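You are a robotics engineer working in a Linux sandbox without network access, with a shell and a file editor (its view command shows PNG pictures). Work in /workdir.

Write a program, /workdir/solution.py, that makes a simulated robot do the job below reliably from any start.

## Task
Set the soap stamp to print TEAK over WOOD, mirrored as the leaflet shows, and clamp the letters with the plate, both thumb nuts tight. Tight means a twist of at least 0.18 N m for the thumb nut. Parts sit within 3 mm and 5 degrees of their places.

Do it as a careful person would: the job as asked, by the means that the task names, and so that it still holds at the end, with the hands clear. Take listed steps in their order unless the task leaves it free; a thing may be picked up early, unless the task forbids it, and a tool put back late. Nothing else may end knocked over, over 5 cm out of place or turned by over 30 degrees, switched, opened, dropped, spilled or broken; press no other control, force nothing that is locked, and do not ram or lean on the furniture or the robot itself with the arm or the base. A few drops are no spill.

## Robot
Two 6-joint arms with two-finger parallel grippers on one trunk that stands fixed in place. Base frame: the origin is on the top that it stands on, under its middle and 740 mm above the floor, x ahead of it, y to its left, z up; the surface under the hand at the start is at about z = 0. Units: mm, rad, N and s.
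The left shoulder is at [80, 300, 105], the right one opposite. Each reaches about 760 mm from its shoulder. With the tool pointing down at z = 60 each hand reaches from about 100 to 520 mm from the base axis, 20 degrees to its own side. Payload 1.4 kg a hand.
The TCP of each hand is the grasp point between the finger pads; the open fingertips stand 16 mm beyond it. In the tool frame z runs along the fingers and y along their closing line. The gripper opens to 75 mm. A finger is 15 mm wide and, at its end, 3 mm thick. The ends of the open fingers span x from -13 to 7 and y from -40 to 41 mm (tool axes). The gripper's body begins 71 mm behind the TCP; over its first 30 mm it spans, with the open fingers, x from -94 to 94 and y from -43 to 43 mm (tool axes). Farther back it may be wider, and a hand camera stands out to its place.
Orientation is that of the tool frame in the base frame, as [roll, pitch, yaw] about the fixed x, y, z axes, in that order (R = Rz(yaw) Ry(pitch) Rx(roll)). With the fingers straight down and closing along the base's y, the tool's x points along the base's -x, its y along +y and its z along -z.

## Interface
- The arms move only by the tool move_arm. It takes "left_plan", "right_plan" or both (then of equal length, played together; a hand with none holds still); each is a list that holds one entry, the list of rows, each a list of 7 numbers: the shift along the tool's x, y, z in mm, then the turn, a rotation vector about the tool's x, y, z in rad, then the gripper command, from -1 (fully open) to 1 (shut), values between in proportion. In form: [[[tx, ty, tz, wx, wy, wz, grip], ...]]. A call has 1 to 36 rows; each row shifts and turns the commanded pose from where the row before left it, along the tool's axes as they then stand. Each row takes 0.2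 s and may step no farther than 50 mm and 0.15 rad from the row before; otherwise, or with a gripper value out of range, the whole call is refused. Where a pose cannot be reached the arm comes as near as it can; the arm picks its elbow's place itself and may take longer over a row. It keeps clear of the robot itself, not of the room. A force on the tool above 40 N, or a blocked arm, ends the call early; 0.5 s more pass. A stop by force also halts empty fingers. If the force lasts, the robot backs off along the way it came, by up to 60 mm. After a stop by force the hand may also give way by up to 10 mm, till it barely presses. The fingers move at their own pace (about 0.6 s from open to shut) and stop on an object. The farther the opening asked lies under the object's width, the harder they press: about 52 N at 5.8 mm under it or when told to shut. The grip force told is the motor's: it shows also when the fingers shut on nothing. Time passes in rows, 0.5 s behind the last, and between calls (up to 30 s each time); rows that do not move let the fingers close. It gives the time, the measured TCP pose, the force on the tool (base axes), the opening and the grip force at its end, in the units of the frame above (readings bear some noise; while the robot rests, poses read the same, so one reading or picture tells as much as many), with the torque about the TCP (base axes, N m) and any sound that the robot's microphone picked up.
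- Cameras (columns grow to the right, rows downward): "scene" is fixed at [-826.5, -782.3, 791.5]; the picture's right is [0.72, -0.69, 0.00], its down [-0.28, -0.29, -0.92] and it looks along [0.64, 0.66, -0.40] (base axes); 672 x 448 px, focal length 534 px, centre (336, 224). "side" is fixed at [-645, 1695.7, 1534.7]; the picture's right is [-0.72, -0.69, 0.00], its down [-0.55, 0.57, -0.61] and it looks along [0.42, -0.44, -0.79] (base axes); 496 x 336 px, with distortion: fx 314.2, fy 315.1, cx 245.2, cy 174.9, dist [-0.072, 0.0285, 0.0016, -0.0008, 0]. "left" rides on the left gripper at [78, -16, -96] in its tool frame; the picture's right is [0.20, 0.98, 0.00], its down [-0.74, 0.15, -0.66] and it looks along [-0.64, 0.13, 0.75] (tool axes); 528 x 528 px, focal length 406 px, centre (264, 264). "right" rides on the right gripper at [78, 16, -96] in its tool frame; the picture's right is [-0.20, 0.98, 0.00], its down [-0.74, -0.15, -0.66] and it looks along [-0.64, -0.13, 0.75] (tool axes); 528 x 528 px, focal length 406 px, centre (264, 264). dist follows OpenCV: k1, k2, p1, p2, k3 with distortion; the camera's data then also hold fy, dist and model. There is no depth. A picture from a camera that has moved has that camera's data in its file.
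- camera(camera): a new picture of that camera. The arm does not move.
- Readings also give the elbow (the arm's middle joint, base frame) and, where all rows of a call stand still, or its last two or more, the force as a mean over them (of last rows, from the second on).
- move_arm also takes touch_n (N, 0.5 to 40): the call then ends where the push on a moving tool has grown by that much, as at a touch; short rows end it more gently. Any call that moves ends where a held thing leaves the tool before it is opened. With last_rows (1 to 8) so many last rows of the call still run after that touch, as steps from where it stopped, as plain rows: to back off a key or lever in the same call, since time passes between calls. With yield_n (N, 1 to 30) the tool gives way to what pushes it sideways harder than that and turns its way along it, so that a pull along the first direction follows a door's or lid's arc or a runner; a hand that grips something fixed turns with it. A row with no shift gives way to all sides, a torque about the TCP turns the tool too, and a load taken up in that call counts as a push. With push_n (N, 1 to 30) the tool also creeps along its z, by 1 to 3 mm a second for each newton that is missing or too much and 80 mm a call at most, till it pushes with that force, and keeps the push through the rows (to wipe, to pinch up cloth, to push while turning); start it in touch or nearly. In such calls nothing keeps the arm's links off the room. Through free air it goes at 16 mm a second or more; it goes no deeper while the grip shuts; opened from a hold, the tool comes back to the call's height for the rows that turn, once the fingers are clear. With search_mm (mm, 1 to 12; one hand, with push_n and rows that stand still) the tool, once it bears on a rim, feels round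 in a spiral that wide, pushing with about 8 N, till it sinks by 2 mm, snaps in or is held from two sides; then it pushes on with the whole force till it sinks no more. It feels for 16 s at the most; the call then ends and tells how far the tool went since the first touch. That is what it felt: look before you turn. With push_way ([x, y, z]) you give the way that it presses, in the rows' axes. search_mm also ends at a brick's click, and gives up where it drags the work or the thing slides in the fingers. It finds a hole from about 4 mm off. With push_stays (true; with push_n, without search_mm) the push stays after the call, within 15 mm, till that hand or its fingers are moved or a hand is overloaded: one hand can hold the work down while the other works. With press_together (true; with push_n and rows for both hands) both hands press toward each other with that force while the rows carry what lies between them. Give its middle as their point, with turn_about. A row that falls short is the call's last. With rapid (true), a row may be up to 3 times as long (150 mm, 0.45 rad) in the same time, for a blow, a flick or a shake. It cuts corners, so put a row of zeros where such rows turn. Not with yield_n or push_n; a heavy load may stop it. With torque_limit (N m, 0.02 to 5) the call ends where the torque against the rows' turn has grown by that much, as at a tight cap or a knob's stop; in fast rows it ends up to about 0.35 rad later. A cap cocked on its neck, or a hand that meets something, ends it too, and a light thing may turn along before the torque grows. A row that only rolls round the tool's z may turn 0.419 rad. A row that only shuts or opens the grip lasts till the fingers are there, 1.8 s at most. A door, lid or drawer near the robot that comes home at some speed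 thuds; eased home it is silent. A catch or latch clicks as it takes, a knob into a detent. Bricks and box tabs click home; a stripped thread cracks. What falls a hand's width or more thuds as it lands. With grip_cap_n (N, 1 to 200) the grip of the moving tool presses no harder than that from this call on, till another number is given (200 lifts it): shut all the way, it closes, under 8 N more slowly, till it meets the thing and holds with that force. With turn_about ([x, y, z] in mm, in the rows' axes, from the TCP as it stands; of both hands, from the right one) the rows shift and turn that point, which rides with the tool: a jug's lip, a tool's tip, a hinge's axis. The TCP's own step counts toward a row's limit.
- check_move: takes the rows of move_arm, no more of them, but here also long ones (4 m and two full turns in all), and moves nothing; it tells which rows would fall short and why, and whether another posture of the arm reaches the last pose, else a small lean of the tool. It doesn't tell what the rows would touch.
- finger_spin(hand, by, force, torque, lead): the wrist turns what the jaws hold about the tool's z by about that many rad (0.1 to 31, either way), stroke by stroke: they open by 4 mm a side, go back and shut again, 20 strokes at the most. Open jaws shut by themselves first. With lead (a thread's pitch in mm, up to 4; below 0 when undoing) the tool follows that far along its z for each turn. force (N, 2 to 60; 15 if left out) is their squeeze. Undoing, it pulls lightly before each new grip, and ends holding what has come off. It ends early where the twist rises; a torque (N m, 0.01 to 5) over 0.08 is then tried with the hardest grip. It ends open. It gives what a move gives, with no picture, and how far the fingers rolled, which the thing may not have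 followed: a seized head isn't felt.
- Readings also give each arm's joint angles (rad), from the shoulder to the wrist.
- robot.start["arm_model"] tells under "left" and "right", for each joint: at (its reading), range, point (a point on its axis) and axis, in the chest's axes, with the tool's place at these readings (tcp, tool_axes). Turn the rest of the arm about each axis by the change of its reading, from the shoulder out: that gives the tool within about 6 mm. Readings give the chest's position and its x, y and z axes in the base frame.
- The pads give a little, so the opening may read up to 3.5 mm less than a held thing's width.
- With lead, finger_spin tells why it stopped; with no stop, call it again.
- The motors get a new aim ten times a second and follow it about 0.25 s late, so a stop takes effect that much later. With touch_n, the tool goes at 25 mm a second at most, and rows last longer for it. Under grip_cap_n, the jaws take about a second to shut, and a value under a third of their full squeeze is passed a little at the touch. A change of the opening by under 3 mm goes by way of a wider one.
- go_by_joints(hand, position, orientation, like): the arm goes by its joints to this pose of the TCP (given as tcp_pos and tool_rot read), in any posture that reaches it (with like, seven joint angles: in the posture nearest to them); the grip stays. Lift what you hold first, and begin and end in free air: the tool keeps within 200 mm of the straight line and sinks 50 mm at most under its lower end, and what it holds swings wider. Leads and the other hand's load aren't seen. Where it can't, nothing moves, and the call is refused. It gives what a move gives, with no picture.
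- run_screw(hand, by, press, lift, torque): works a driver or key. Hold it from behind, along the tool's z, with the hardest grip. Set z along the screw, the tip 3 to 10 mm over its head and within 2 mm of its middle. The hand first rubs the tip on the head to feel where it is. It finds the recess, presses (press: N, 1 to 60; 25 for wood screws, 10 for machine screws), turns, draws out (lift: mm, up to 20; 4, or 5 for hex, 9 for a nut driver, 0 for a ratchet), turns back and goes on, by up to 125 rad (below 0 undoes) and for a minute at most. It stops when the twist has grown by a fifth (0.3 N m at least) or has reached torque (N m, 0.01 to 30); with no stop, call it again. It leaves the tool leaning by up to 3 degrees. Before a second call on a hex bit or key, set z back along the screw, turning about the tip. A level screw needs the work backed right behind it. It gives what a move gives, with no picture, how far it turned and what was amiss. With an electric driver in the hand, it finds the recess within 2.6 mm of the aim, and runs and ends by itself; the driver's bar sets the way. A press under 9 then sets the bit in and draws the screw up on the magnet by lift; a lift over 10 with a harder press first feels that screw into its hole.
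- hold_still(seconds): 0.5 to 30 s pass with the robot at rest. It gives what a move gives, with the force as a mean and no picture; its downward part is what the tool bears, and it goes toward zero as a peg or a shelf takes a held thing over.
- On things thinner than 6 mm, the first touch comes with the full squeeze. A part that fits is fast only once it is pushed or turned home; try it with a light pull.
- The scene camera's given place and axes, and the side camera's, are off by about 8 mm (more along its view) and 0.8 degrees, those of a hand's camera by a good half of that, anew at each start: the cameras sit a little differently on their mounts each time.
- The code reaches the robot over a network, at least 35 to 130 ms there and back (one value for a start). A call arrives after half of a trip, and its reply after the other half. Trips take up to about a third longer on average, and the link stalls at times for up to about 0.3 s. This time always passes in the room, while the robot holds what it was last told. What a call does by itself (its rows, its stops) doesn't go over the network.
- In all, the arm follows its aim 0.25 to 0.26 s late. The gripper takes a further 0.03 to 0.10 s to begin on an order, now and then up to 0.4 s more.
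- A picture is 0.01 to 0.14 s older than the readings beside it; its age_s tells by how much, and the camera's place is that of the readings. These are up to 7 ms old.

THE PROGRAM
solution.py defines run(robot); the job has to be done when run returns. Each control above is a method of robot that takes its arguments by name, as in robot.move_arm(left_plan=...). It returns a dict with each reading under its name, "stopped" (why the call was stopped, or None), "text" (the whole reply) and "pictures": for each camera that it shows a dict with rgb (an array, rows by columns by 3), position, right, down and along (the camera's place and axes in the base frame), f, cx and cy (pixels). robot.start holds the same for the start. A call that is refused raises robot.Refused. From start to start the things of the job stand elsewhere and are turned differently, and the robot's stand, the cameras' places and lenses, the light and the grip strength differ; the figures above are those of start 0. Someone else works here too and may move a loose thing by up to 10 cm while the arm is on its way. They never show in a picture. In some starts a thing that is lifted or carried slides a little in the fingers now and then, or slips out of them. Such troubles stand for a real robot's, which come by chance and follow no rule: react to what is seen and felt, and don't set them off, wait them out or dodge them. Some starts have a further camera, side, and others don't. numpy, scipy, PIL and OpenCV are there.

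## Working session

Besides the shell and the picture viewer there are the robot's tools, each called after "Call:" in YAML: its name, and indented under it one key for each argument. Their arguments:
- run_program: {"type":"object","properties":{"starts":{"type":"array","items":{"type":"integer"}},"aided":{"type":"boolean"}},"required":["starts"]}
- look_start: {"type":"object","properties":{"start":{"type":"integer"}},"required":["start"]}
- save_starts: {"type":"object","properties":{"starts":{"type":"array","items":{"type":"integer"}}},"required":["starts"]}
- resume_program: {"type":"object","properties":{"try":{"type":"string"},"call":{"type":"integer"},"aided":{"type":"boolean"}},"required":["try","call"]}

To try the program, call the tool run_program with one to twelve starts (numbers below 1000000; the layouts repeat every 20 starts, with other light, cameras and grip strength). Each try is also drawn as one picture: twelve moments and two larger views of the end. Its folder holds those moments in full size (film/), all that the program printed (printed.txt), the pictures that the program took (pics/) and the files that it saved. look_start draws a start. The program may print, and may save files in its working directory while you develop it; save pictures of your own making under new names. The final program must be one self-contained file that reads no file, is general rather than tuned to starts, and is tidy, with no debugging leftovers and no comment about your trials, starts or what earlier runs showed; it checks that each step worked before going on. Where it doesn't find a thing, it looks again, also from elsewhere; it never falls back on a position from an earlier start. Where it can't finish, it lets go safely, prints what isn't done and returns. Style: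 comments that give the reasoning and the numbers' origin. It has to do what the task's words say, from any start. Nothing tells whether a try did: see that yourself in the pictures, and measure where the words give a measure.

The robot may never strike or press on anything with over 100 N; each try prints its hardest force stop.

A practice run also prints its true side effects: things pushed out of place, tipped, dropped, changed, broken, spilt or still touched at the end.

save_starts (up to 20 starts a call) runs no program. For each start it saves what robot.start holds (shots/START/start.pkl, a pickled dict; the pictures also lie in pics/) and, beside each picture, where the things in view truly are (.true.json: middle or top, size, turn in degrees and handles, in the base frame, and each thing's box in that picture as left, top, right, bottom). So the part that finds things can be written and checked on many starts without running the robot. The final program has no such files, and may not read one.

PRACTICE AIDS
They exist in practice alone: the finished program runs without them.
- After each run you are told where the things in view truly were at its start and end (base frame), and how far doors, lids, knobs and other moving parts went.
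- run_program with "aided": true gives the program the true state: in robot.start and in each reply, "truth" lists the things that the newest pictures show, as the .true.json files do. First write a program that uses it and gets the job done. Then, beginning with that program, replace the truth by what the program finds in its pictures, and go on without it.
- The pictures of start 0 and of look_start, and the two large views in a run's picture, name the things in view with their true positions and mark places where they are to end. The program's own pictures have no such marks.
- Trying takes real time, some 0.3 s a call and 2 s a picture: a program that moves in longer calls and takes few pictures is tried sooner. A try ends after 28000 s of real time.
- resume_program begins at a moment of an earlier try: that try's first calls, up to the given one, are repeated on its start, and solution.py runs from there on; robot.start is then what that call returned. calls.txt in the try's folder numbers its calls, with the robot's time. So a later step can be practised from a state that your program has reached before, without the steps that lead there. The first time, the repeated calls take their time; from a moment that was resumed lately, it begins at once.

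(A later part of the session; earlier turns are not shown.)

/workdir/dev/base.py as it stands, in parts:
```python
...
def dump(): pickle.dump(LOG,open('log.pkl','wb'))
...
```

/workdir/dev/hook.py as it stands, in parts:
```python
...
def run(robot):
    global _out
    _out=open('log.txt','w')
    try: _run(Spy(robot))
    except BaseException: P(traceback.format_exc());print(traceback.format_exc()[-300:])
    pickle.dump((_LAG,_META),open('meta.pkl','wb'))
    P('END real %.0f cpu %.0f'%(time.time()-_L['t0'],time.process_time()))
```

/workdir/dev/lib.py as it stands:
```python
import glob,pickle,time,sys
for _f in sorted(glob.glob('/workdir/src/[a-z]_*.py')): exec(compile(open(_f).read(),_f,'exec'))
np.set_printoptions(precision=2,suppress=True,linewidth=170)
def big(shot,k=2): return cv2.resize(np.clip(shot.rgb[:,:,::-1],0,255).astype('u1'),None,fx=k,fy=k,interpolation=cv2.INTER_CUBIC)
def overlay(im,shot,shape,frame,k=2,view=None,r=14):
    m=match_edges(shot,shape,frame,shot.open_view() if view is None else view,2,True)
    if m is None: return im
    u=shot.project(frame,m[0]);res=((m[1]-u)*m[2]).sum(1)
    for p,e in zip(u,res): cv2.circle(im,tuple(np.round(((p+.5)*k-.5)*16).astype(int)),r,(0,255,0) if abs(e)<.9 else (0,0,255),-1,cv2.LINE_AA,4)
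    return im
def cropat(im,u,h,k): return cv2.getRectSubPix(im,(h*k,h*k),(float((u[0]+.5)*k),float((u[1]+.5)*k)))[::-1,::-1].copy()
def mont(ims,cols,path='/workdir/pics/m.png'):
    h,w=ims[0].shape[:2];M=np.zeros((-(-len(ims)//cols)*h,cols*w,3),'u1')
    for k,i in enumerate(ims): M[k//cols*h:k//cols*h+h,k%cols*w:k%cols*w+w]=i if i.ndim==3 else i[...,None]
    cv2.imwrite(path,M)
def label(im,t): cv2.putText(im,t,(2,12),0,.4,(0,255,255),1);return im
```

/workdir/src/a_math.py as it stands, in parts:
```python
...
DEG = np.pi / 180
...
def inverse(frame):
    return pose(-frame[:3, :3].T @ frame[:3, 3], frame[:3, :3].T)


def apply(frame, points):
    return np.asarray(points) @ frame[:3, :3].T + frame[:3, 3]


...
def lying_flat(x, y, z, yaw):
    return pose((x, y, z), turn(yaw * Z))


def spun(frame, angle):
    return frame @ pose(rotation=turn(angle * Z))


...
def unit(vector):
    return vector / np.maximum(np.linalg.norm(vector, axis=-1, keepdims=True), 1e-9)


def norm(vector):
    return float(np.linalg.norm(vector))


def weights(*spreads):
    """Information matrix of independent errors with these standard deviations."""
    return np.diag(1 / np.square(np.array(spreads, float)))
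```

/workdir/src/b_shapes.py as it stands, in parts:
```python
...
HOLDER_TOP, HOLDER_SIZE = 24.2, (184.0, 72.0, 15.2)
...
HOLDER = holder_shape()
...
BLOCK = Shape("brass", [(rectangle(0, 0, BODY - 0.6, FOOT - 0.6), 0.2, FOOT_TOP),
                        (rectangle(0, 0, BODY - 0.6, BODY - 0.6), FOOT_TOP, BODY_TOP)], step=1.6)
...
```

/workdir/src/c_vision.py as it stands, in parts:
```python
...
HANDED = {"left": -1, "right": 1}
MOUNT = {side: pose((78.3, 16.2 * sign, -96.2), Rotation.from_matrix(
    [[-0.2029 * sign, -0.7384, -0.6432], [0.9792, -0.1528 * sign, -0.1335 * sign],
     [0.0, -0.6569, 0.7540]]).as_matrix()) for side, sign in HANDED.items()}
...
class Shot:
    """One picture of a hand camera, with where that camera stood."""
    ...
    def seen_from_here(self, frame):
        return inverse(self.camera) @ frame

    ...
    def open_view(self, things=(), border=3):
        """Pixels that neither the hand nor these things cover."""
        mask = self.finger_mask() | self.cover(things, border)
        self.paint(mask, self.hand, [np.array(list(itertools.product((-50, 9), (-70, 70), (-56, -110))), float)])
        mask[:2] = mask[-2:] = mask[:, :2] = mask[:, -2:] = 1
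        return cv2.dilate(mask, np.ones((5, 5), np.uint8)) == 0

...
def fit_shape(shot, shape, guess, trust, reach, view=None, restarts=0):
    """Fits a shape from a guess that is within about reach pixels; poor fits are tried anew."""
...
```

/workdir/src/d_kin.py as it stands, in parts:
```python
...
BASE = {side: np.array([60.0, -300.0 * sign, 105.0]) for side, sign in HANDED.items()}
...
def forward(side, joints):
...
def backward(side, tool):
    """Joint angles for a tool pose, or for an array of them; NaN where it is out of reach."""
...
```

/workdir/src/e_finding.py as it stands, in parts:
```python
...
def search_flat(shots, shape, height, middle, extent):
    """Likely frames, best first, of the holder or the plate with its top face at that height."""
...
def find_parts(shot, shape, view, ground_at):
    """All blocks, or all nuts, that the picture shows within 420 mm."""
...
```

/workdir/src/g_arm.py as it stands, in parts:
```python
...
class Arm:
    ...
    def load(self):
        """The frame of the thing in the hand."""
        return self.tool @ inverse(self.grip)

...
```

```bash
cd /workdir && for s in 1 7; do echo == $s; grep -E 'PLAN|direct|relay|over|touch|slid|down|seen|SETB|LAG|stop' runs/009_start$s/log.txt | cut -c1-150 | head -75; done
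```

```text
== 1
[c53 p26 t90] PLAN brass T 3.86 w3.8 [ 349. -194.   23.] yaw 105 tilt 0 | true  t  d=[-7.4 -0.7 -2.6] yaw 103.0 tilt 0
[c53 p26 t90]      right relay grip [-1.5  0.  36. ] z [ 0.  0. -1.] joints [ 29.  12. 110.  57.  91. -78.] cpu 13
[c70 p32 t128]   down at [320. -27.  47.] dz -1.33 f [0.4 0.6 2.5]
[c72 p32 t130] PLAN brass T 1.70 w2.0 [320. -29.  25.] yaw -59 tilt 0 | true  t  d=[ 0.5  1.9 -0.9] yaw -61.0 tilt 0
[c72 p32 t130]      left direct grip [-3.   0.  35.7] z [ 0.14  0.   -0.99] joints [52. 37. 74. 61. 88. -8.] cpu 16
[c89 p38 t155]     over [1.77 2.07 4.27] f [-0.21 -0.1  -1.3 ]
[c90 p38 t156]     touch [2.13 1.58 2.66] f [ 0.38 -0.6  -1.4 ]
[c91 p38 t159]     slid [-2.42 -2.38  2.27] f [-1.33 -1.59 -1.59]
[c92 p38 t162]     down [-1.31 -1.44 -0.72] f [1.17 1.79 5.69]
[c93 p39 t162]     seen [-2.3  -1.63 -0.22] f [1.15 1.79 5.69]
[c95 p39 t166] PLAN brass E 1.99 w3.5 [292. 324.  24.] yaw -5 tilt 0 | true  e  d=[-2.6  1.9 -1.6] yaw -4.0 tilt 0
[c95 p39 t166]      left direct grip [-6.   0.  35.7] z [ 0.14  0.   -0.99] joints [ -5.  -4. 126.  50.  88. -11.] cpu 19
[c111 p45 t190]     over [1.62 2.21 5.94] f [-0.01 -0.5  -0.2 ]
[c112 p45 t191]     touch [2.28 1.39 4.64] f [-0.42 -1.6  -0.39]
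[c113 p45 t193]     slid [-1.26 -2.01  1.96] f [-1.    0.31 -0.29]
[c114 p45 t196]     down [-1.83 -1.86 -1.74] f [0.76 3.1  4.09]
[c115 p46 t196]     seen [-4.94 -2.98 -0.48] f [0.75 3.09 4.1 ]
[c117 p46 t199] PLAN brass A 3.44 w3.9 [ 264. -158.   28.] yaw -10 tilt 3 | true  a  d=[1.3 5.6 1.5] yaw -3.0 tilt 0
[c117 p46 t199]      left direct grip [-5.8  0.  34.4] z [ 0.41  0.   -0.91] joints [ 68.  50.  50.  68. 107.  55.] cpu 21
[c133 p52 t222]     over [1.6  2.65 3.3 ] f [-0.4  1.1 -1. ]
[c134 p52 t224]     touch [ 1.18  0.98 -3.67] f [-0.01 -0.6  -0.8 ]
[c135 p52 t226]     slid [-0.5  -0.25 -4.9 ] f [ 2.29 -0.92 -0.42]
[c136 p52 t230]     down [ 1.88  0.91 -8.15] f [-0.77 -0.28  3.61]
[c137 p53 t230]     seen [-1.64  0.18 -8.64] f [-0.77 -0.28  3.61]
[c142 p54 t237] PLAN brass K 1.67 w4.9 [463. 241.  25.] yaw 167 tilt 2 | true  k  d=[-1.8  3.7 -1.1] yaw 164.0 tilt 0
[c142 p54 t237]      left direct grip [-1.5  0.  36. ] z [ 0.  0. -1.] joints [ 9. 46. 59. 76. 89. -5.] cpu 23
[c158 p60 t261]     over [2.28 2.46 4.75] f [-0.1  -1.69 -1.11]
[c159 p60 t263]     touch [1.76 2.89 1.06] f [-0.5  -1.3  -0.61]
[c160 p60 t265]     slid [-0.05  0.93 -0.04] f [-0.91 -2.01  2.89]
[c161 p60 t268]   LAG left [-2.02 -2.8   5.97] [-0.53  1.26 -0.06] [ 2.3  1.3 10.9]
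[c161 p60 t268]     down [ 2.62  1.37 -0.15] f [-1.32  2.25 10.91]
[c162 p61 t268]     seen [2.22 2.65 0.77] f [-1.27  2.2  10.93]
[c164 p61 t271]     over [1.94 1.81 5.32] f [-1.01 -2.19 -0.82]
[c165 p61 t273]     touch [2.68 2.49 1.86] f [-1.51 -1.38 -1.01]
[c166 p61 t275]     slid [ 0.11 -1.31  0.26] f [-0.31 -1.39 -0.81]
[c167 p61 t279]     down [ 1.44 -0.79 -4.57] f [0.41 2.09 0.92]
[c168 p62 t279]     seen [ 2.33 -0.09 -5.65] f [0.42 2.09 0.92]
[c170 p62 t281] PLAN brass W 3.92 w3.9 [255. 268.  25.] yaw -18 tilt 1 | true  w  d=[-2.9  3.2 -1.2] yaw -19.0 tilt 0
[c170 p62 t281]      left direct grip [-1.5  0.  36. ] z [ 0.  0. -1.] joints [ 11.  -4. 127.  56.  89.  -7.] cpu 25
[c186 p68 t304]     over [0.06 1.22 5.36] f [-1.32 -1.59 -0.79]
[c187 p68 t306]     touch [ 1.3   2.62 -0.27] f [-1.81 -0.19 -0.69]
[c188 p68 t308]   LAG left [ 5.13 -2.6   2.59] [-1.06 -0.79 -0.06] [ 1.  -0.8  3.2]
[c188 p68 t308]     slid [ 0.17  2.79 -0.93] f [0.83 0.99 3.2 ]
[c189 p68 t312]   LAG left [ 2.74 -0.16  5.89] [-1.11 -0.41 -0.03] [-2.   0.3 11.2]
[c189 p68 t312]     down [-0.5   2.43 -1.61] f [-0.22 -2.02 11.2 ]
[c190 p69 t312]     seen [-0.91  1.97 -0.08] f [-0.23 -2.08 11.19]
[c192 p69 t315]     over [2.47 1.65 3.61] f [-0.1   0.31 -0.8 ]
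[c193 p69 t316]     touch [2.28 1.54 3.39] f [-0.61  0.32 -2.09]
[c194 p69 t318]     slid [-0.46  0.94 -0.06] f [ 2.51  1.78 -0.11]
[c195 p69 t322]     down [ 1.21 -0.33 -4.46] f [0.92 1.59 0.4 ]
[c196 p70 t322]     seen [ 1.15  0.48 -6.88] f [0.91 1.59 0.41]
[c198 p70 t325] PLAN brass O 1.82 w4.5 [246. 191.  23.] yaw 98 tilt 1 | true  o  d=[-1.4  1.5 -2.9] yaw -82.0 tilt 0
[c198 p70 t325]      left direct grip [ 4.5 -0.  36. ] z [ 0.  0. -1.] joints [ 38.  -3. 126.  56.  89. -45.] cpu 28
[c214 p76 t343]     over [2.87 2.81 5.27] f [-1.11 -1.59 -0.7 ]
[c215 p76 t345]     touch [ 2.46  3.11 -2.12] f [0.92 0.19 1.49]
[c216 p76 t347]   LAG left [ 4.56 -4.62  2.36] [-1.01 -0.88  0.2 ] [ 1.2 -1.5  5.3]
[c216 p76 t347]     slid [ 2.22  2.24 -2.96] f [1.56 1.17 5.29]
[c217 p76 t351]   LAG left [ 2.43 -1.2   6.09] [-1.64 -0.2   0.28] [-2.3  0.2  9.4]
[c217 p76 t351]     down [ 0.39  2.53 -3.31] f [-0.11 -2.34  9.39]
[c218 p77 t351]     seen [ 0.16  2.43 -1.59] f [-0.14 -2.4   9.38]
[c220 p77 t354]     over [1.8  1.39 5.04] f [2.62 2.78 0.01]
[c221 p77 t355]     touch [ 2.06  2.51 -0.3 ] f [-0.61 -1.2   0.09]
[c222 p77 t357]     slid [ 0.55  0.95 -3.34] f [ 1.61  1.09 -0.1 ]
[c223 p77 t361]     down [ 1.76 -0.46 -7.3 ] f [-0.58 -1.13  2.99]
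[c224 p78 t361]     seen [ 1.97  0.34 -7.78] f [-0.59 -1.14  2.99]
[c238 p83 t393] PLAN brass O 0.82 w3.5 [ 609. -195.   13.] yaw 100 tilt 1 | true  o  d=[-2.4 -2.5 -3.9] yaw 101.0 tilt 0
[c240 p84 t398] SETBACK no hand can take it
[c240 p84 t398] PLAN brass O 0.70 w4.0 [ 608. -197.   12.] yaw 101 tilt 1 | true  o  d=[-3.1 -4.1 -4.7] yaw 101.0 tilt 0
[c240 p84 t398]      right relay grip [ 0.   7.4 33.3] z [-0.   -0.56 -0.83] joints [11. 42. 71. 30. 91. -1.] cpu 31
[c249 p88 t407] SETBACK there is no room for the fingers
[c249 p88 t407] PLAN brass O 0.46 w5.2 [ 612. -194.   11.] yaw 98 tilt 1 | true  o  d=[ 1.  -1.1 -6.2] yaw 101.0 tilt 0
[c252 p89 t411] SETBACK no hand can take it
[c259 p91 t429] move_arm stop: None | left hand out of reach, approached as far as the arm can: row 8 (row 8: the arm would meet the other arm; short 
[c259 p91 t429]   LAG left [ 8.8  10.91 -9.39] [ 2.73 -3.61 -2.28] [ 0.4  2.7 -1.2]
[c260 p91 t430] move_arm stop: None | left hand out of reach, approached as far as the arm can: row 3 (row 3: the arm would meet the other arm; short 
== 7
[c52 p26 t92] PLAN brass T 3.92 w3.6 [ 365. -219.   25.] yaw 141 tilt 0 | true  t  d=[ -7.5 -12.2  -0.6] yaw 142.0 tilt 0
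[c52 p26 t92]      right direct grip [ 4.5 -0.  35.2] z [-0.28  0.   -0.96] joints [ 16.   6. 115.  46. 101.  55.] cpu 15
[c68 p32 t132]     over [2.29 0.05 5.48] f [-2.85  3.36  0.31]
[c69 p32 t133]     touch [ 3.11  2.11 -0.26] f [ 0.22 -1.49 -1.01]
[c70 p32 t136]     slid [ 0.83  1.36 -1.93] f [ 2.01 -1.59  2.6 ]
[c71 p32 t139]     down [-0.73  0.15 -7.16] f [-2.15  2.76  2.11]
[c72 p33 t139]     seen [ 0.77  0.85 -7.46] f [-2.14  2.76  2.1 ]
[c77 p34 t152] PLAN brass E 1.27 w4.8 [439. 180.  25.] yaw 97 tilt 2 | true  e  d=[-0.2 -3.3 -1.1] yaw 99.0 tilt 0
[c77 p34 t152]      left direct grip [-4.5  0.  36. ] z [ 0.  0. -1.] joints [ 12.  27.  89.  66.  91. 109.] cpu 19
[c94 p40 t183]     over [1.51 1.86 6.85] f [ 0.11 -0.5   0.1 ]
[c95 p40 t184]     touch [2.29 1.75 5.33] f [-2.   -0.42 -1.09]
[c96 p40 t186]     slid [-2.67 -2.42  1.86] f [0.8  0.01 0.1 ]
[c97 p40 t190]     down [-0.74 -1.67 -0.22] f [1.5  1.51 2.99]
[c98 p41 t190]     seen [-1.34 -1.1   0.46] f [1.49 1.52 3.  ]
[c100 p41 t193] PLAN brass A 4.63 w5.5 [ 413. -149.   26.] yaw -110 tilt 1 | true  a  d=[ -0.9 -11.6   0.4] yaw -109.0 tilt 0
[c100 p41 t193]      right direct grip [ 2.8 -0.  34.4] z [-0.41  0.   -0.91] joints [ 21.  16. 104.  41.  70. -47.] cpu 22
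[c117 p47 t219]     over [2.96 1.71 3.31] f [-2.23  1.77  0.19]
[c118 p47 t221]     touch [2.59 0.87 1.59] f [ 1.52 -1.18 -1.09]
[c119 p47 t223]     slid [-2.25 -0.13 -1.51] f [ 1.74 -2.47  0.41]
[c120 p47 t227]     down [-1.86 -0.14 -6.28] f [-2.03  2.07 -0.41]
[c121 p48 t227]     seen [-2.48  0.68 -8.34] f [-2.03  2.07 -0.41]
[c123 p48 t230] PLAN brass K 2.48 w4.3 [449. -15.  25.] yaw -156 tilt 2 | true  k  d=[ 0.8 -4.6 -0.5] yaw -155.0 tilt 0
[c123 p48 t230]      right direct grip [ 2.8 -0.  34.4] z [-0.41  0.   -0.91] joints [38. 35. 76. 43. 95. 13.] cpu 24
[c139 p54 t253]     over [2.42 3.45 4.34] f [-2.13  1.77  0.19]
[c140 p54 t254]     touch [ 2.71  2.18 -1.75] f [ 1.61 -0.48 -0.79]
[c141 p54 t257]     slid [-1.72 -0.3  -2.77] f [ 1.91 -1.68  1.61]
[c142 p54 t260]     down [-1.07 -2.23 -8.64] f [-1.73  1.98  0.79]
[c143 p55 t260]     seen [-0.91  0.82 -9.17] f [-1.74  1.97  0.79]
[c145 p55 t263] PLAN brass W 2.09 w4.0 [295. 278.  24.] yaw 152 tilt 0 | true  w  d=[ 1.3 -4.  -1.8] yaw 154.0 tilt 0
[c145 p55 t263]      left direct grip [-0.  -1.5 36. ] z [ 0.  0. -1.] joints [  16.   -8.  131.   57.   91. -102.] cpu 28
[c162 p61 t294]   LAG left [-8.37  5.95  0.96] [-0.73  2.    0.61] [-3.   1.8  0.9]
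[c162 p61 t294]     over [-4.14 -7.51  6.44] f [-1.76 -3.02  0.91]
[c163 p61 t296]   LAG left [-8.52  3.47 -1.52] [-0.57  2.05  0.19] [-0.8  0.2 -1.4]
[c163 p61 t296]     touch [ -4.04 -11.58   4.52] f [-0.19 -0.8  -1.4 ]
[c164 p61 t299]     slid [-3.5  -4.97  0.11] f [2.78 1.84 0.89]
[c165 p61 t302]     down [-2.48 -6.49 -0.57] f [-2.68 -1.24  2.21]
[c166 p62 t302]     seen [-1.97 -6.31 -0.04] f [-2.67 -1.25  2.21]
[c168 p62 t305] PLAN brass O 0.99 w3.5 [287. 127.  24.] yaw 16 tilt 1 | true  o  d=[ 0.9 -6.6 -2.1] yaw -162.0 tilt 0
[c168 p62 t305]      left direct grip [-4.5  0.  36. ] z [ 0.  0. -1.] joints [ 31.  11. 111.  58.  91.  47.] cpu 30
[c184 p68 t329]   LAG left [-4.4  12.09  4.78] [ 0.77  2.96 -0.62] [-3.4  3.  14.6]
[c184 p68 t329]     over [-11.65  -3.12  10.07] f [-2.81 -3.49 14.62]
[c185 p68 t330]   LAG left [-5.04  9.15  3.57] [ 0.74  2.18 -0.39] [-1.2  0.7  0.2]
[c185 p68 t330]     touch [-13.77  -5.77  10.87] f [-0.68 -1.21  0.2 ]
[c186 p68 t334]   LAG left [-2.71  7.89  1.48] [ 0.73  2.25 -0.35] [ 0.2 -0.3  5.3]
[c186 p68 t334]     slid [-12.31  -6.46   9.55] f [0.34 0.19 5.3 ]
[c187 p68 t338]   LAG left [-6.72  9.49  4.96] [ 1.05  2.28 -0.48] [-3.7  2.3  9.2]
[c187 p68 t338]     down [-11.76  -8.75   9.28] f [-2.15 -3.76  9.21]
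[c188 p69 t338]     seen [-11.07  -8.1   11.04] f [-2.15 -3.78  9.2 ]
[c190 p69 t341]   LAG left [-7.87 10.94  4.28] [ 1.74  2.77 -0.51] [-2.4  2.  11.7]
[c190 p69 t341]     over [-10.36  -7.18   9.65] f [-1.85 -2.49 11.71]
[c191 p69 t342]     touch [-13.17  -8.82  10.35] f [-0.59 -0.71 -0.2 ]
[c192 p69 t347]   LAG left [-5.98  6.06  1.09] [ 0.91  1.31 -0.72] [-1.3  0.9  5.3]
[c192 p69 t347]     slid [-9.7  -9.83  8.66] f [-0.83 -1.34  5.3 ]
[c193 p69 t351]   LAG left [-8.14  8.9   4.32] [ 1.62  1.79 -0.84] [-5.4  3.3 10.9]
[c193 p69 t351]     down [-10.77 -10.55   8.18] f [-3.11 -5.51 10.9 ]
[c194 p70 t351]     seen [ -8.46 -13.47  10.82] f [-3.16 -5.51 10.89]
[c196 p70 t355]   LAG left [-11.44   8.93   4.4 ] [ 2.5   1.32 -0.89] [-4.7  2.9 16.5]
[c196 p70 t355]     over [ -7.26 -11.1    9.96] f [-2.73 -4.84 16.49]
[c197 p70 t356]     touch [ -8.28 -14.18  10.89] f [ 0.31 -0.6   0.39]
[c198 p70 t360]   LAG left [-8.53  4.88  0.95] [ 2.09  0.78 -0.73] [-4.8  1.2  8.3]
[c198 p70 t360]     slid [ -8.18 -13.03   9.27] f [-1.09 -4.87  8.28]
[c199 p70 t364]   LAG left [-11.66   7.44   4.38] [ 2.25  1.19 -0.87] [-5.8  3.6 10.4]
[c199 p70 t364]     down [ -8.86 -14.31   8.88] f [-3.46 -5.91 10.39]
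[c200 p71 t364]     seen [ -7.7  -16.19   8.19] f [-3.51 -5.93 10.36]
[c202 p71 t367]   LAG left [-13.59   8.43  -0.04] [ 3.19  1.74 -1.02] [-8.2  3.3 19.2]
[c202 p71 t367]     over [ -7.1  -13.65   5.53] f [-3.15 -8.4  19.14]
[c203 p71 t368]     touch [ -7.21 -15.98   4.36] f [-0.58 -0.64  3.8 ]
[c204 p71 t373]   LAG left [-7.51  2.62  1.79] [ 1.66  0.35 -0.52] [-3.3  0.  12.4]
[c204 p71 t373]     slid [ -5.73 -11.7    3.46] f [ 0.08 -3.41 12.37]
[c205 p71 t377]   LAG left [-9.55  4.67  5.14] [ 1.73  0.41 -0.52] [-5.   2.4 16.5]
[c205 p71 t377]     down [ -5.74 -11.81   2.94] f [-2.29 -5.17 16.46]
[c206 p72 t377]     seen [ -4.74 -12.92   3.6 ] f [-2.32 -5.16 16.46]
[c208 p72 t380]   LAG left [-11.45   6.42  -0.91] [ 3.05  1.08 -0.94] [-3.2  1.3  8.8]
[c208 p72 t380]     over [ -4.74 -11.39   4.64] f [-1.25 -3.29  8.78]
[c209 p72 t382]   LAG left [-10.57   5.35  -0.15] [ 2.44  0.94 -0.65] [-1.6  0.7  0.8]
```

```bash
cd /workdir && cat > dev/l1.py <<'E'
exec(open('/workdir/dev/lib.py').read())
for f in sorted(glob.glob(f'runs/{sys.argv[1]}_start*/meta.pkl')):
    LAG,META=pickle.load(open(f,'rb'));R=[]
    prev={}
    for c,side,aim,lag,st,held,F in LAG:
        d=norm(aim[:3,3]-prev[side][:3,3]) if side in prev else 0;prev[side]=aim
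        e=aim[:3,:3]@lag[:3];rad=unit((aim[:3,3]-BASE[side])*(1,1,0))
        R.append((d,st,held,e@rad,e@np.cross(Z,rad),e[2],norm(lag[3:])/DEG,*F))
    R=np.array(R,float);ok=(R[:,1]==0)&(np.abs(R[:,9])<3.5)&(np.abs(R[:,3:6]).max(1)<8)
    print(f)
    for name,m in(('long',R[:,0]>60),('mid',(R[:,0]>10)&(R[:,0]<=60)),('short',(R[:,0]>2)&(R[:,0]<=10))):
        r=R[ok&m];print('  ',name,len(r),'mean',r[:,3:7].mean(0),'sd',r[:,3:6].std(0),'p95',np.percentile(np.abs(r[:,3:6]),95,axis=0),'f sd',r[:,7:].std(0))
E
python3 dev/l1.py 009; sed -i 's/;print(traceback.format_exc()\[-300:\])/;print(traceback.format_exc().strip().split(chr(10))[-1][:150])/' dev/hook.py; python3 dev/ov.py 009_start1 38:hold 39:hold 45:hold 46:hold 52:hold 53:hold 76:hold 78:hold crop=280,330,780,830 g=0.6 w=370 cols=4
```

```text
runs/009_start1/meta.pkl
   long 64 mean [-0.43  0.27 -0.41  0.38] sd [1.33 1.49 1.33] p95 [2.33 2.7  2.21] f sd [1.13 0.89 0.86]
   mid 45 mean [ 0.18 -0.04 -0.04  0.36] sd [0.93 1.03 1.23] p95 [1.66 1.37 2.42] f sd [1.11 0.99 0.88]
   short 25 mean [ 0.57 -0.55  0.4   0.59] sd [1.76 1.3  1.14] p95 [4.49 3.01 2.47] f sd [1.62 1.05 1.3 ]
runs/009_start4/meta.pkl
   long 49 mean [-0.12 -0.05  0.18  0.36] sd [0.83 1.1  1.13] p95 [1.6  2.19 2.09] f sd [0.91 0.69 0.61]
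   mid 79 mean [ 0.09 -0.02 -0.38  0.27] sd [0.74 0.72 1.12] p95 [1.32 1.39 2.1 ] f sd [1.05 1.1  0.84]
   short 19 mean [ 0.53 -0.52  1.11  0.51] sd [1.69 1.51 1.28] p95 [4.21 3.46 2.84] f sd [1.25 0.74 0.79]
runs/009_start5/meta.pkl
   long 171 mean [0.13 0.09 0.03 0.36] sd [0.95 1.12 0.89] p95 [1.94 2.19 1.72] f sd [1.04 0.79 0.71]
   mid 37 mean [-0.08 -0.04 -0.16  0.32] sd [0.7  0.67 0.82] p95 [1.31 1.27 1.37] f sd [0.76 0.74 0.79]
   short 9 mean [-0.89  0.06  1.14  0.5 ] sd [2.18 0.79 1.13] p95 [5.02 1.32 2.65] f sd [1.19 1.64 1.43]
runs/009_start6/meta.pkl
   long 57 mean [-0.38 -0.    0.36  0.35] sd [1.08 0.78 0.87] p95 [2.5  1.72 1.72] f sd [0.93 0.91 0.96]
   mid 110 mean [-0.24  0.09 -0.29  0.29] sd [1.23 0.75 1.04] p95 [2.68 1.66 2.  ] f sd [1.16 1.06 0.93]
   short 28 mean [-1.03  0.09  1.37  0.54] sd [2.04 1.31 1.42] p95 [5.07 2.85 3.42] f sd [1.57 1.42 1.52]
runs/009_start7/meta.pkl
   long 49 mean [-0.25 -0.27 -0.05  0.4 ] sd [1.49 0.98 1.16] p95 [2.35 2.24 2.31] f sd [0.99 0.77 0.66]
   mid 79 mean [ 0.07  0.12 -0.58  0.31] sd [1.16 0.7  1.23] p95 [2.26 1.37 2.67] f sd [1.14 1.12 1.01]
   short 31 mean [-0.05  0.12  0.39  0.64] sd [2.57 1.03 1.28] p95 [5.6  1.77 2.24] f sd [1.54 1.72 1.38]
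```

View /workdir/pics/m.png

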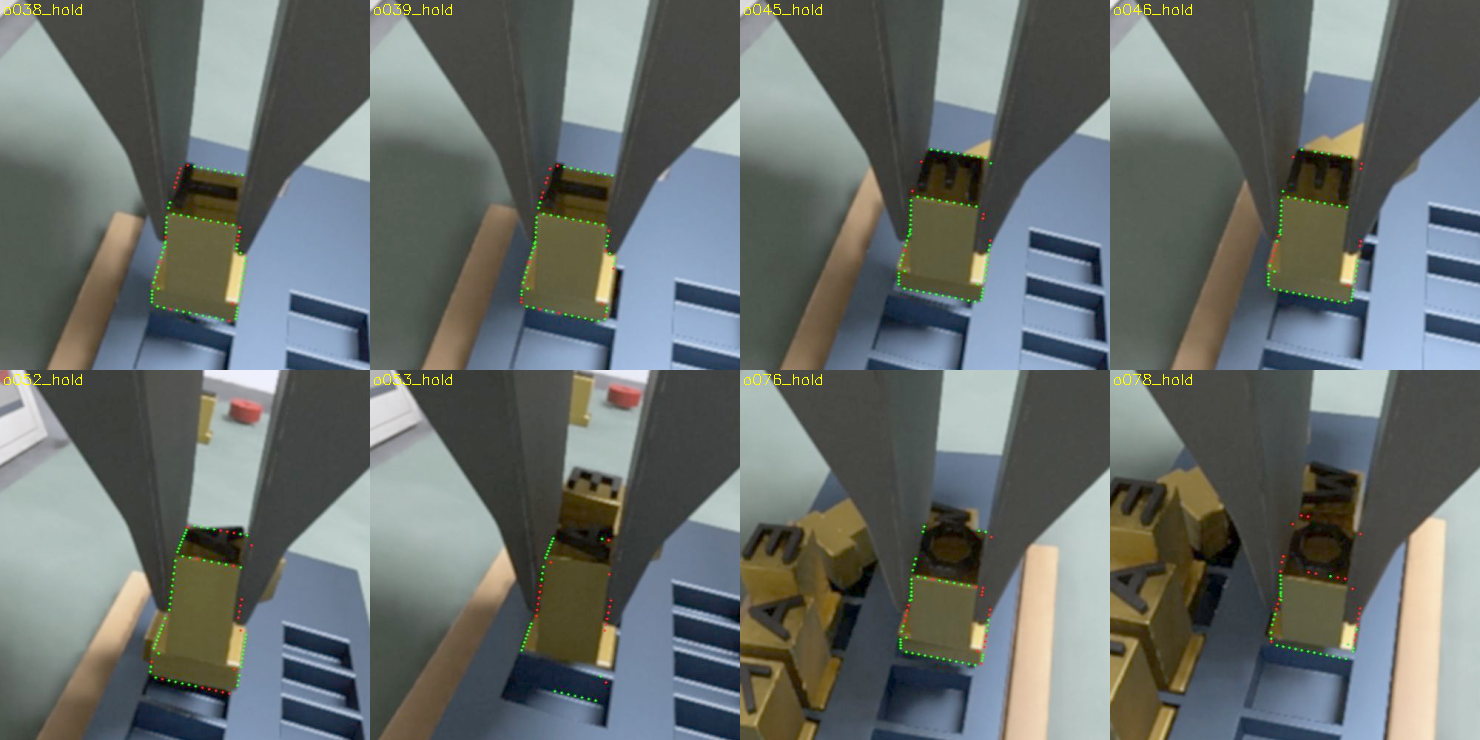

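```bash
cd /workdir && sed -n '/c238 p83/,$p' runs/009_start1/log.txt | cut -c1-260 | head -24; echo; grep -E 'PLAN|direct|relay|SETB|stop|take|grip' runs/009_start5/log.txt | cut -c1-170 | sed -n '18,50p'
```

```text
[c238 p83 t393] PLAN brass O 0.82 w3.5 [ 609. -195.   13.] yaw 100 tilt 1 | true  o  d=[-2.4 -2.5 -3.9] yaw 101.0 tilt 0
[c240 p84 t398] SETBACK no hand can take it
[c240 p84 t398] PLAN brass O 0.70 w4.0 [ 608. -197.   12.] yaw 101 tilt 1 | true  o  d=[-3.1 -4.1 -4.7] yaw 101.0 tilt 0
[c240 p84 t398]      right relay grip [ 0.   7.4 33.3] z [-0.   -0.56 -0.83] joints [11. 42. 71. 30. 91. -1.] cpu 31
[c242 p85 t401]   take O 0.61 w5.2 [ 0.06 -2.41  0.3 ] [-0.33  1.02 -0.42] | true  o  d=[-0.9 -3.3 -4.4] yaw 101.0 tilt 0
[c244 p86 t403]   take O 0.59 w5.4 [ 2.54 -3.16 -0.25] [-0.21  1.27 -0.62] | true  o  d=[-0.7 -0.6 -4.9] yaw 101.0 tilt 0
[c246 p87 t404]   take O 0.50 w5.4 [ 1.89 -3.86 -1.21] [ 0.44  1.29 -2.04] | true  o  d=[ 0.3 -1.1 -5.9] yaw 101.0 tilt 0
[c248 p88 t406]   take O 0.46 w5.2 [ 1.78 -4.36 -1.57] [ 0.88  1.23 -2.94] | true  o  d=[ 1.  -1.1 -6.2] yaw 101.0 tilt 0
[c249 p88 t407] SETBACK there is no room for the fingers
[c249 p88 t407] PLAN brass O 0.46 w5.2 [ 612. -194.   11.] yaw 98 tilt 1 | true  o  d=[ 1.  -1.1 -6.2] yaw 101.0 tilt 0
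[c252 p89 t411] SETBACK no hand can take it
[c259 p91 t429] move_arm stop: None | left hand out of reach, approached as far as the arm can: row 8 (row 8: the arm would meet the other arm; short by 9.0 mm and 0.052 rad)
[c259 p91 t429]   LAG left [ 8.8  10.91 -9.39] [ 2.73 -3.61 -2.28] [ 0.4  2.7 -1.2]
[c260 p91 t430] move_arm stop: None | left hand out of reach, approached as far as the arm can: row 3 (row 3: the arm would meet the other arm; short by 1.0 mm and 0.052 rad)
[c260 p91 t430]   LAG left [23.78 11.4  24.  ] [12.28 -9.46 58.11] [0.1 0.9 0.8]
[c261 p91 t434]   LAG left [5.17 0.69 3.13] [ 0.57 -2.29 -3.01] [ 0.6  2.9 -1. ]
[c263 p92 t441]   LAG left [-8.5   5.47 -7.07] [-0.43  1.97 -1.05] [-0.2 -1.  -0.9]
[c267 p93 t456]   LAG left [-6.87  6.81 -8.33] [-0.45  0.88 -1.05] [-2.  -0.6 -0.4]
[c295 p104 t518] PLAN brass O 1.16 w3.8 [ 608. -193.    8.] yaw 104 tilt 1 | true  o  d=[-2.7  0.3 -9. ] yaw 101.0 tilt 0
[c297 p105 t526] SETBACK no hand can take it
[c297 p105 t526] PLAN brass O 1.34 w3.2 [ 606. -196.   16.] yaw 103 tilt 0 | true  o  d=[-5.1 -3.5 -1.3] yaw 101.0 tilt 0
[c297 p105 t526]      right relay grip [ 0.   8.7 31.9] z [-0.   -0.69 -0.72] joints [11. 35. 88. 12. 90. -3.] cpu 35
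[c299 p106 t532]   take O 1.14 w4.1 [-0.08 -5.29 -2.38] [-1.95  0.47 -2.02] | true  o  d=[-0.5 -2.3 -3.7] yaw 101.0 tilt 0
[c301 p107 t534]   take O 0.98 w5.0 [ 1.38 -6.3  -2.35] [-2.27  0.9  -2.29] | true  o  d=[-0.  -0.6 -3.7] yaw 101.0 tilt 0

[c109 p43 t197]   take A 3.15 w5.1 [ 1.45 -0.68  0.11] [0.23 1.5  0.62] | true  a  d=[-11.4 -14.1  -2.5] yaw 25.0 tilt 0
[c111 p44 t199]   take A 3.26 w4.9 [ 1.25 -1.21  0.31] [0.26 1.5  0.64] | true  a  d=[-11.4 -14.7  -2.3] yaw 25.0 tilt 0
[c113 p45 t201]   take A 3.30 w5.0 [ 1.16 -1.54  0.46] [0.31 1.6  0.26] | true  a  d=[-11.3 -15.1  -2.2] yaw 25.0 tilt 0
[c116 p45 t206]   grip w 14.2 miss [ 0.68 -0.92  1.14] [ 0.13 -0.02  0.31] f [ 0.2 -0.1  0.4]
[c130 p50 t238] PLAN brass A 3.30 w2.0 [261.  61.  25.] yaw -120 tilt 0 | true  a  d=[ -5.8 -24.9   8.1] yaw 15.0 tilt 90
[c130 p50 t238]      left direct grip [-6.   0.  35.7] z [ 0.14  0.   -0.99] joints [ 52.  11. 110.  56.  84. -68.] cpu 25
[c133 p51 t248]   take I 0.00 w4.6 [ 0.91 -1.16  5.61] [ 11.61 -89.52  14.13] | true  a  d=[-3.4 -9.4 -2.4] yaw 15.0 tilt 90
[c133 p51 t248] SETBACK it lies otherwise than it seemed to
[c138 p53 t256] PLAN brass A 0.51 w4.0 [265.  77.  16.] yaw 10 tilt 90 | true  a  d=[-1.8 -9.  -1.3] yaw 15.0 tilt 90
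[c138 p53 t256]      left relay grip [14.9 -0.  30.9] z [-0.77  0.   -0.64] joints [ 16.   7. 137.  34.  51.  94.] cpu 28
[c140 p54 t263] SETBACK it is not where it was
[c179 p68 t375] move_arm stop: None | right hand out of reach, approached as far as the arm can: row 17 (row 17: the arm would meet the other arm; short by 26.0 mm and 0.
[c180 p68 t376] move_arm stop: None | right hand out of reach, approached as far as the arm can: row 3 (row 3: the arm would meet the other arm; short by 2.0 mm and 0.052
[c201 p76 t427] move_arm stop: None | left hand out of reach, approached as far as the arm can: row 20 (row 20: the arm would meet the other arm; short by 15.0 mm and 0.0
[c202 p76 t429] move_arm stop: None | left hand out of reach, approached as far as the arm can: row 4 (row 4: the arm would meet the other arm; short by 4.0 mm and 0.017 
[c203 p76 t430] move_arm stop: None | left hand out of reach, approached as far as the arm can: row 3 (row 3: the arm would meet the other arm; short by 3.0 mm and 0.052 
[c231 p88 t494] PLAN brass A 0.16 w4.2 [266.  78.  14.] yaw -13 tilt 90 | true  a  d=[-1.1 -8.3 -3. ] yaw 15.0 tilt 90
[c231 p88 t494]      left relay grip [14.9 -0.  30.9] z [-0.77  0.   -0.64] joints [ 16.   8. 136.  34.  51.  94.] cpu 43
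[c233 p89 t500] SETBACK it is not where it was
[c266 p102 t614] move_arm stop: None | left hand out of reach, approached as far as the arm can: row 10 (row 10: the arm would meet the robot's body; short by 10.0 mm and
[c267 p102 t615] move_arm stop: None | left hand out of reach, approached as far as the arm can: row 3 (row 3: the arm would meet the robot's body; short by 4.0 mm and 0.
[c269 p102 t623] move_arm stop: None | right hand out of reach, approached as far as the arm can: row 23 (row 23: the arm would meet the other arm; short by 18.0 mm and 0
[c292 p110 t683] move_arm stop: None | left hand out of reach, approached as far as the arm can: row 22 (row 22: the arm would meet the other arm; short by 6.0 mm and 0.0
[c329 p126 t780] PLAN brass A 0.48 w4.0 [265.  78.  16.] yaw 10 tilt 90 | true  a  d=[-1.9 -8.5 -0.7] yaw 15.0 tilt 90
[c329 p126 t780]      left relay grip [14.9 -0.  30.9] z [-0.77  0.   -0.64] joints [ 16.   7. 137.  34.  51.  94.] cpu 60
[c331 p127 t787] SETBACK it is not where it was
[c351 p135 t838] PLAN brass A 0.54 w4.0 [266.  77.  16.] yaw 17 tilt 91 | true  a  d=[-1.5 -8.5 -1.4] yaw 15.0 tilt 90
[c351 p135 t838]      left relay grip [14.9 -0.  30.9] z [-0.77  0.   -0.64] joints [ 16.   7. 137.  33.  51.  94.] cpu 66
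[c353 p136 t845] SETBACK it is not where it was
[c373 p144 t896] PLAN brass A 0.59 w4.1 [266.  78.  16.] yaw 16 tilt 90 | true  a  d=[-1.4 -8.4 -1.1] yaw 15.0 tilt 90
[c373 p144 t896]      left relay grip [14.9 -0.  30.9] z [-0.77  0.   -0.64] joints [ 16.   7. 137.  33.  51.  94.] cpu 72
[c375 p145 t903] SETBACK it is not where it was
[c395 p154 t950] PLAN brass A 0.32 w4.3 [265.  77.  14.] yaw -1 tilt 90 | true  a  d=[-2.1 -9.2 -3.2] yaw 15.0 tilt 90
```

```bash
cd /workdir && cat >> dev/lib.py <<'E'
import json
from PIL import Image
def load_run(run):
    LAG,META=pickle.load(open(f'/workdir/runs/{run}/meta.pkl','rb'))
    for m in META: m['run']=run
    return META
def load_shot(m,final=None):
    f=f"/workdir/runs/{m['run']}/pics/{m['call']:03d}_{m['side']}.png";c=json.load(open(f[:-3]+'json'));c['rgb']=np.array(Image.open(f).convert('RGB'))
    k=final or m
    s=Shot(c,m['side'],m['opening'],k['white']);s.hand=k['hand'];s.camera=m['camera'];s.joints=backward(s.side,s.reading@inverse(MOUNT[s.side]));return s
E
cat > dev/k1.py <<'E'
exec(open('/workdir/dev/lib.py').read())
run=sys.argv[1];M=load_run(run);fin={s:[m for m in M if m['side']==s][-1] for s in HANDED};out=[]
TH=[t for m in M[:30] for t in m['truth'] if t['name']=='type holder'][0];H=lying_flat(*TH['centre'][:2],HOLDER_TOP,TH['yaw']*DEG)
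def ground(p):
    q=apply(inverse(H),p);return 9. if abs(q[0])<425 and abs(q[1]+30)<150 else 0.
for m in M[:90]:
    if m['held']: continue
    s=load_shot(m,fin[m['side']])
    if m['pic']<=16: s.camera=forward(s.side,s.joints)@inverse(s.hand)
    view=s.open_view()
    if 16<m['pic']<=26:
        g=search_flat([s],HOLDER,HOLDER_TOP,H[:2,3],60)[0][1];g=spun(g,np.pi*(g[:3,1]@H[:3,1]<0))
        r=fit_shape(s,HOLDER,s.seen_from_here(g),weights(10,10,15,.06,.06,.07),25,restarts=12)
        if r.share>.75: out.append(dict(kind='H',pic=m['pic'],side=s.side,q=s.joints,hand=s.hand,frame=r.frame,info=r.information,true=H))
    for g in find_parts(s,BLOCK,view,ground):
        T=[t for t in m['truth'] if 'block' in t['name']]
        if not T: continue
        t=min(T,key=lambda t:norm(g.middle-t['centre']))
        if norm(g.middle-t['centre'])<30 and t['tilt']<2 and t['centre'][2] in(26,17) and g.share>.7 and g.in_view>.8 and g.frame[2,2]>.95:
            out.append(dict(kind='B',pic=m['pic'],side=s.side,q=s.joints,hand=s.hand,frame=s.seen_from_here(g.frame),true=np.array(t['centre'])+(0,0,-1),share=g.share,name=t['name']))
pickle.dump(out,open(f'dev/land_{run}.pkl','wb'));print(run,len(out))
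E
time (for s in 1 4 5 6 7; do echo 009_start$s; done | xargs -P2 -n1 python3 dev/k1.py)
```

```text
Traceback (most recent call last):
  File "/workdir/dev/k1.py", line 8, in <module>
    s=load_shot(m,fin[m['side']])
  File "<string>", line 24, in load_shot
FileNotFoundError: [Errno 2] No such file or directory: '/workdir/runs/009_start1/pics/005_right.json'
Traceback (most recent call last):
  File "/workdir/dev/k1.py", line 8, in <module>
    s=load_shot(m,fin[m['side']])
  File "<string>", line 24, in load_shot
FileNotFoundError: [Errno 2] No such file or directory: '/workdir/runs/009_start4/pics/005_right.json'
Traceback (most recent call last):
  File "/workdir/dev/k1.py", line 8, in <module>
    s=load_shot(m,fin[m['side']])
  File "<string>", line 24, in load_shot
FileNotFoundError: [Errno 2] No such file or directory: '/workdir/runs/009_start6/pics/005_right.json'
Traceback (most recent call last):
  File "/workdir/dev/k1.py", line 8, in <module>
    s=load_shot(m,fin[m['side']])
  File "<string>", line 24, in load_shot
FileNotFoundError: [Errno 2] No such file or directory: '/workdir/runs/009_start5/pics/005_right.json'
Traceback (most recent call last):
  File "/workdir/dev/k1.py", line 8, in <module>
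    s=load_shot(m,fin[m['side']])
  File "<string>", line 24, in load_shot
FileNotFoundError: [Errno 2] No such file or directory: '/workdir/runs/009_start7/pics/005_right.json'

real	0m4.329s
user	0m7.105s
sys	0m0.172s
```

```bash
cd /workdir; ls; ls src dev runs | head -120; wc -l src/*.py dev/hook.py
```

```text
build.sh
dev
pics
runs
shots
solution.py
src
start0
t.py
dev:
V.pkl
b1.py
b2.py
b3.py
base.py
bf.pkl
bk.pkl
c1.py
cal1.py
crop.py
data.pkl
data2.pkl
e1.py
e2.py
e3.py
ed.py
f1.py
fing.py
fing2.py
fit0.py
h1.py
hook.py
hp.pkl
k1.py
kin0.py
l1.py
lib.py
ml.py
mont.py
n1.py
n2.py
ov.py
poses5.pkl
prep.py
prep2.py
r1.py
r2.py
r3.py
r4.py
sag.py
show.py
sight.pkl
t.py
v1.py
x1.py

runs:
002_start1
003_start0
004_start0
005_start0
006_start0
006_start10
006_start3
006_start8
007_start1
007_start4
008_start1
008_start4
009_start1
009_start4
009_start5
009_start6
009_start7

src:
a_math.py
b_shapes.py
c_vision.py
d_kin.py
e_finding.py
f_bench.py
g_arm.py
h_plan.py
i_job.py
j_steps.py
   83 src/a_math.py
  123 src/b_shapes.py
  248 src/c_vision.py
   43 src/d_kin.py
  185 src/e_finding.py
  215 src/f_bench.py
  197 src/g_arm.py
  210 src/h_plan.py
  303 src/i_job.py
   99 src/j_steps.py
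   70 dev/hook.py
 1776 total
```

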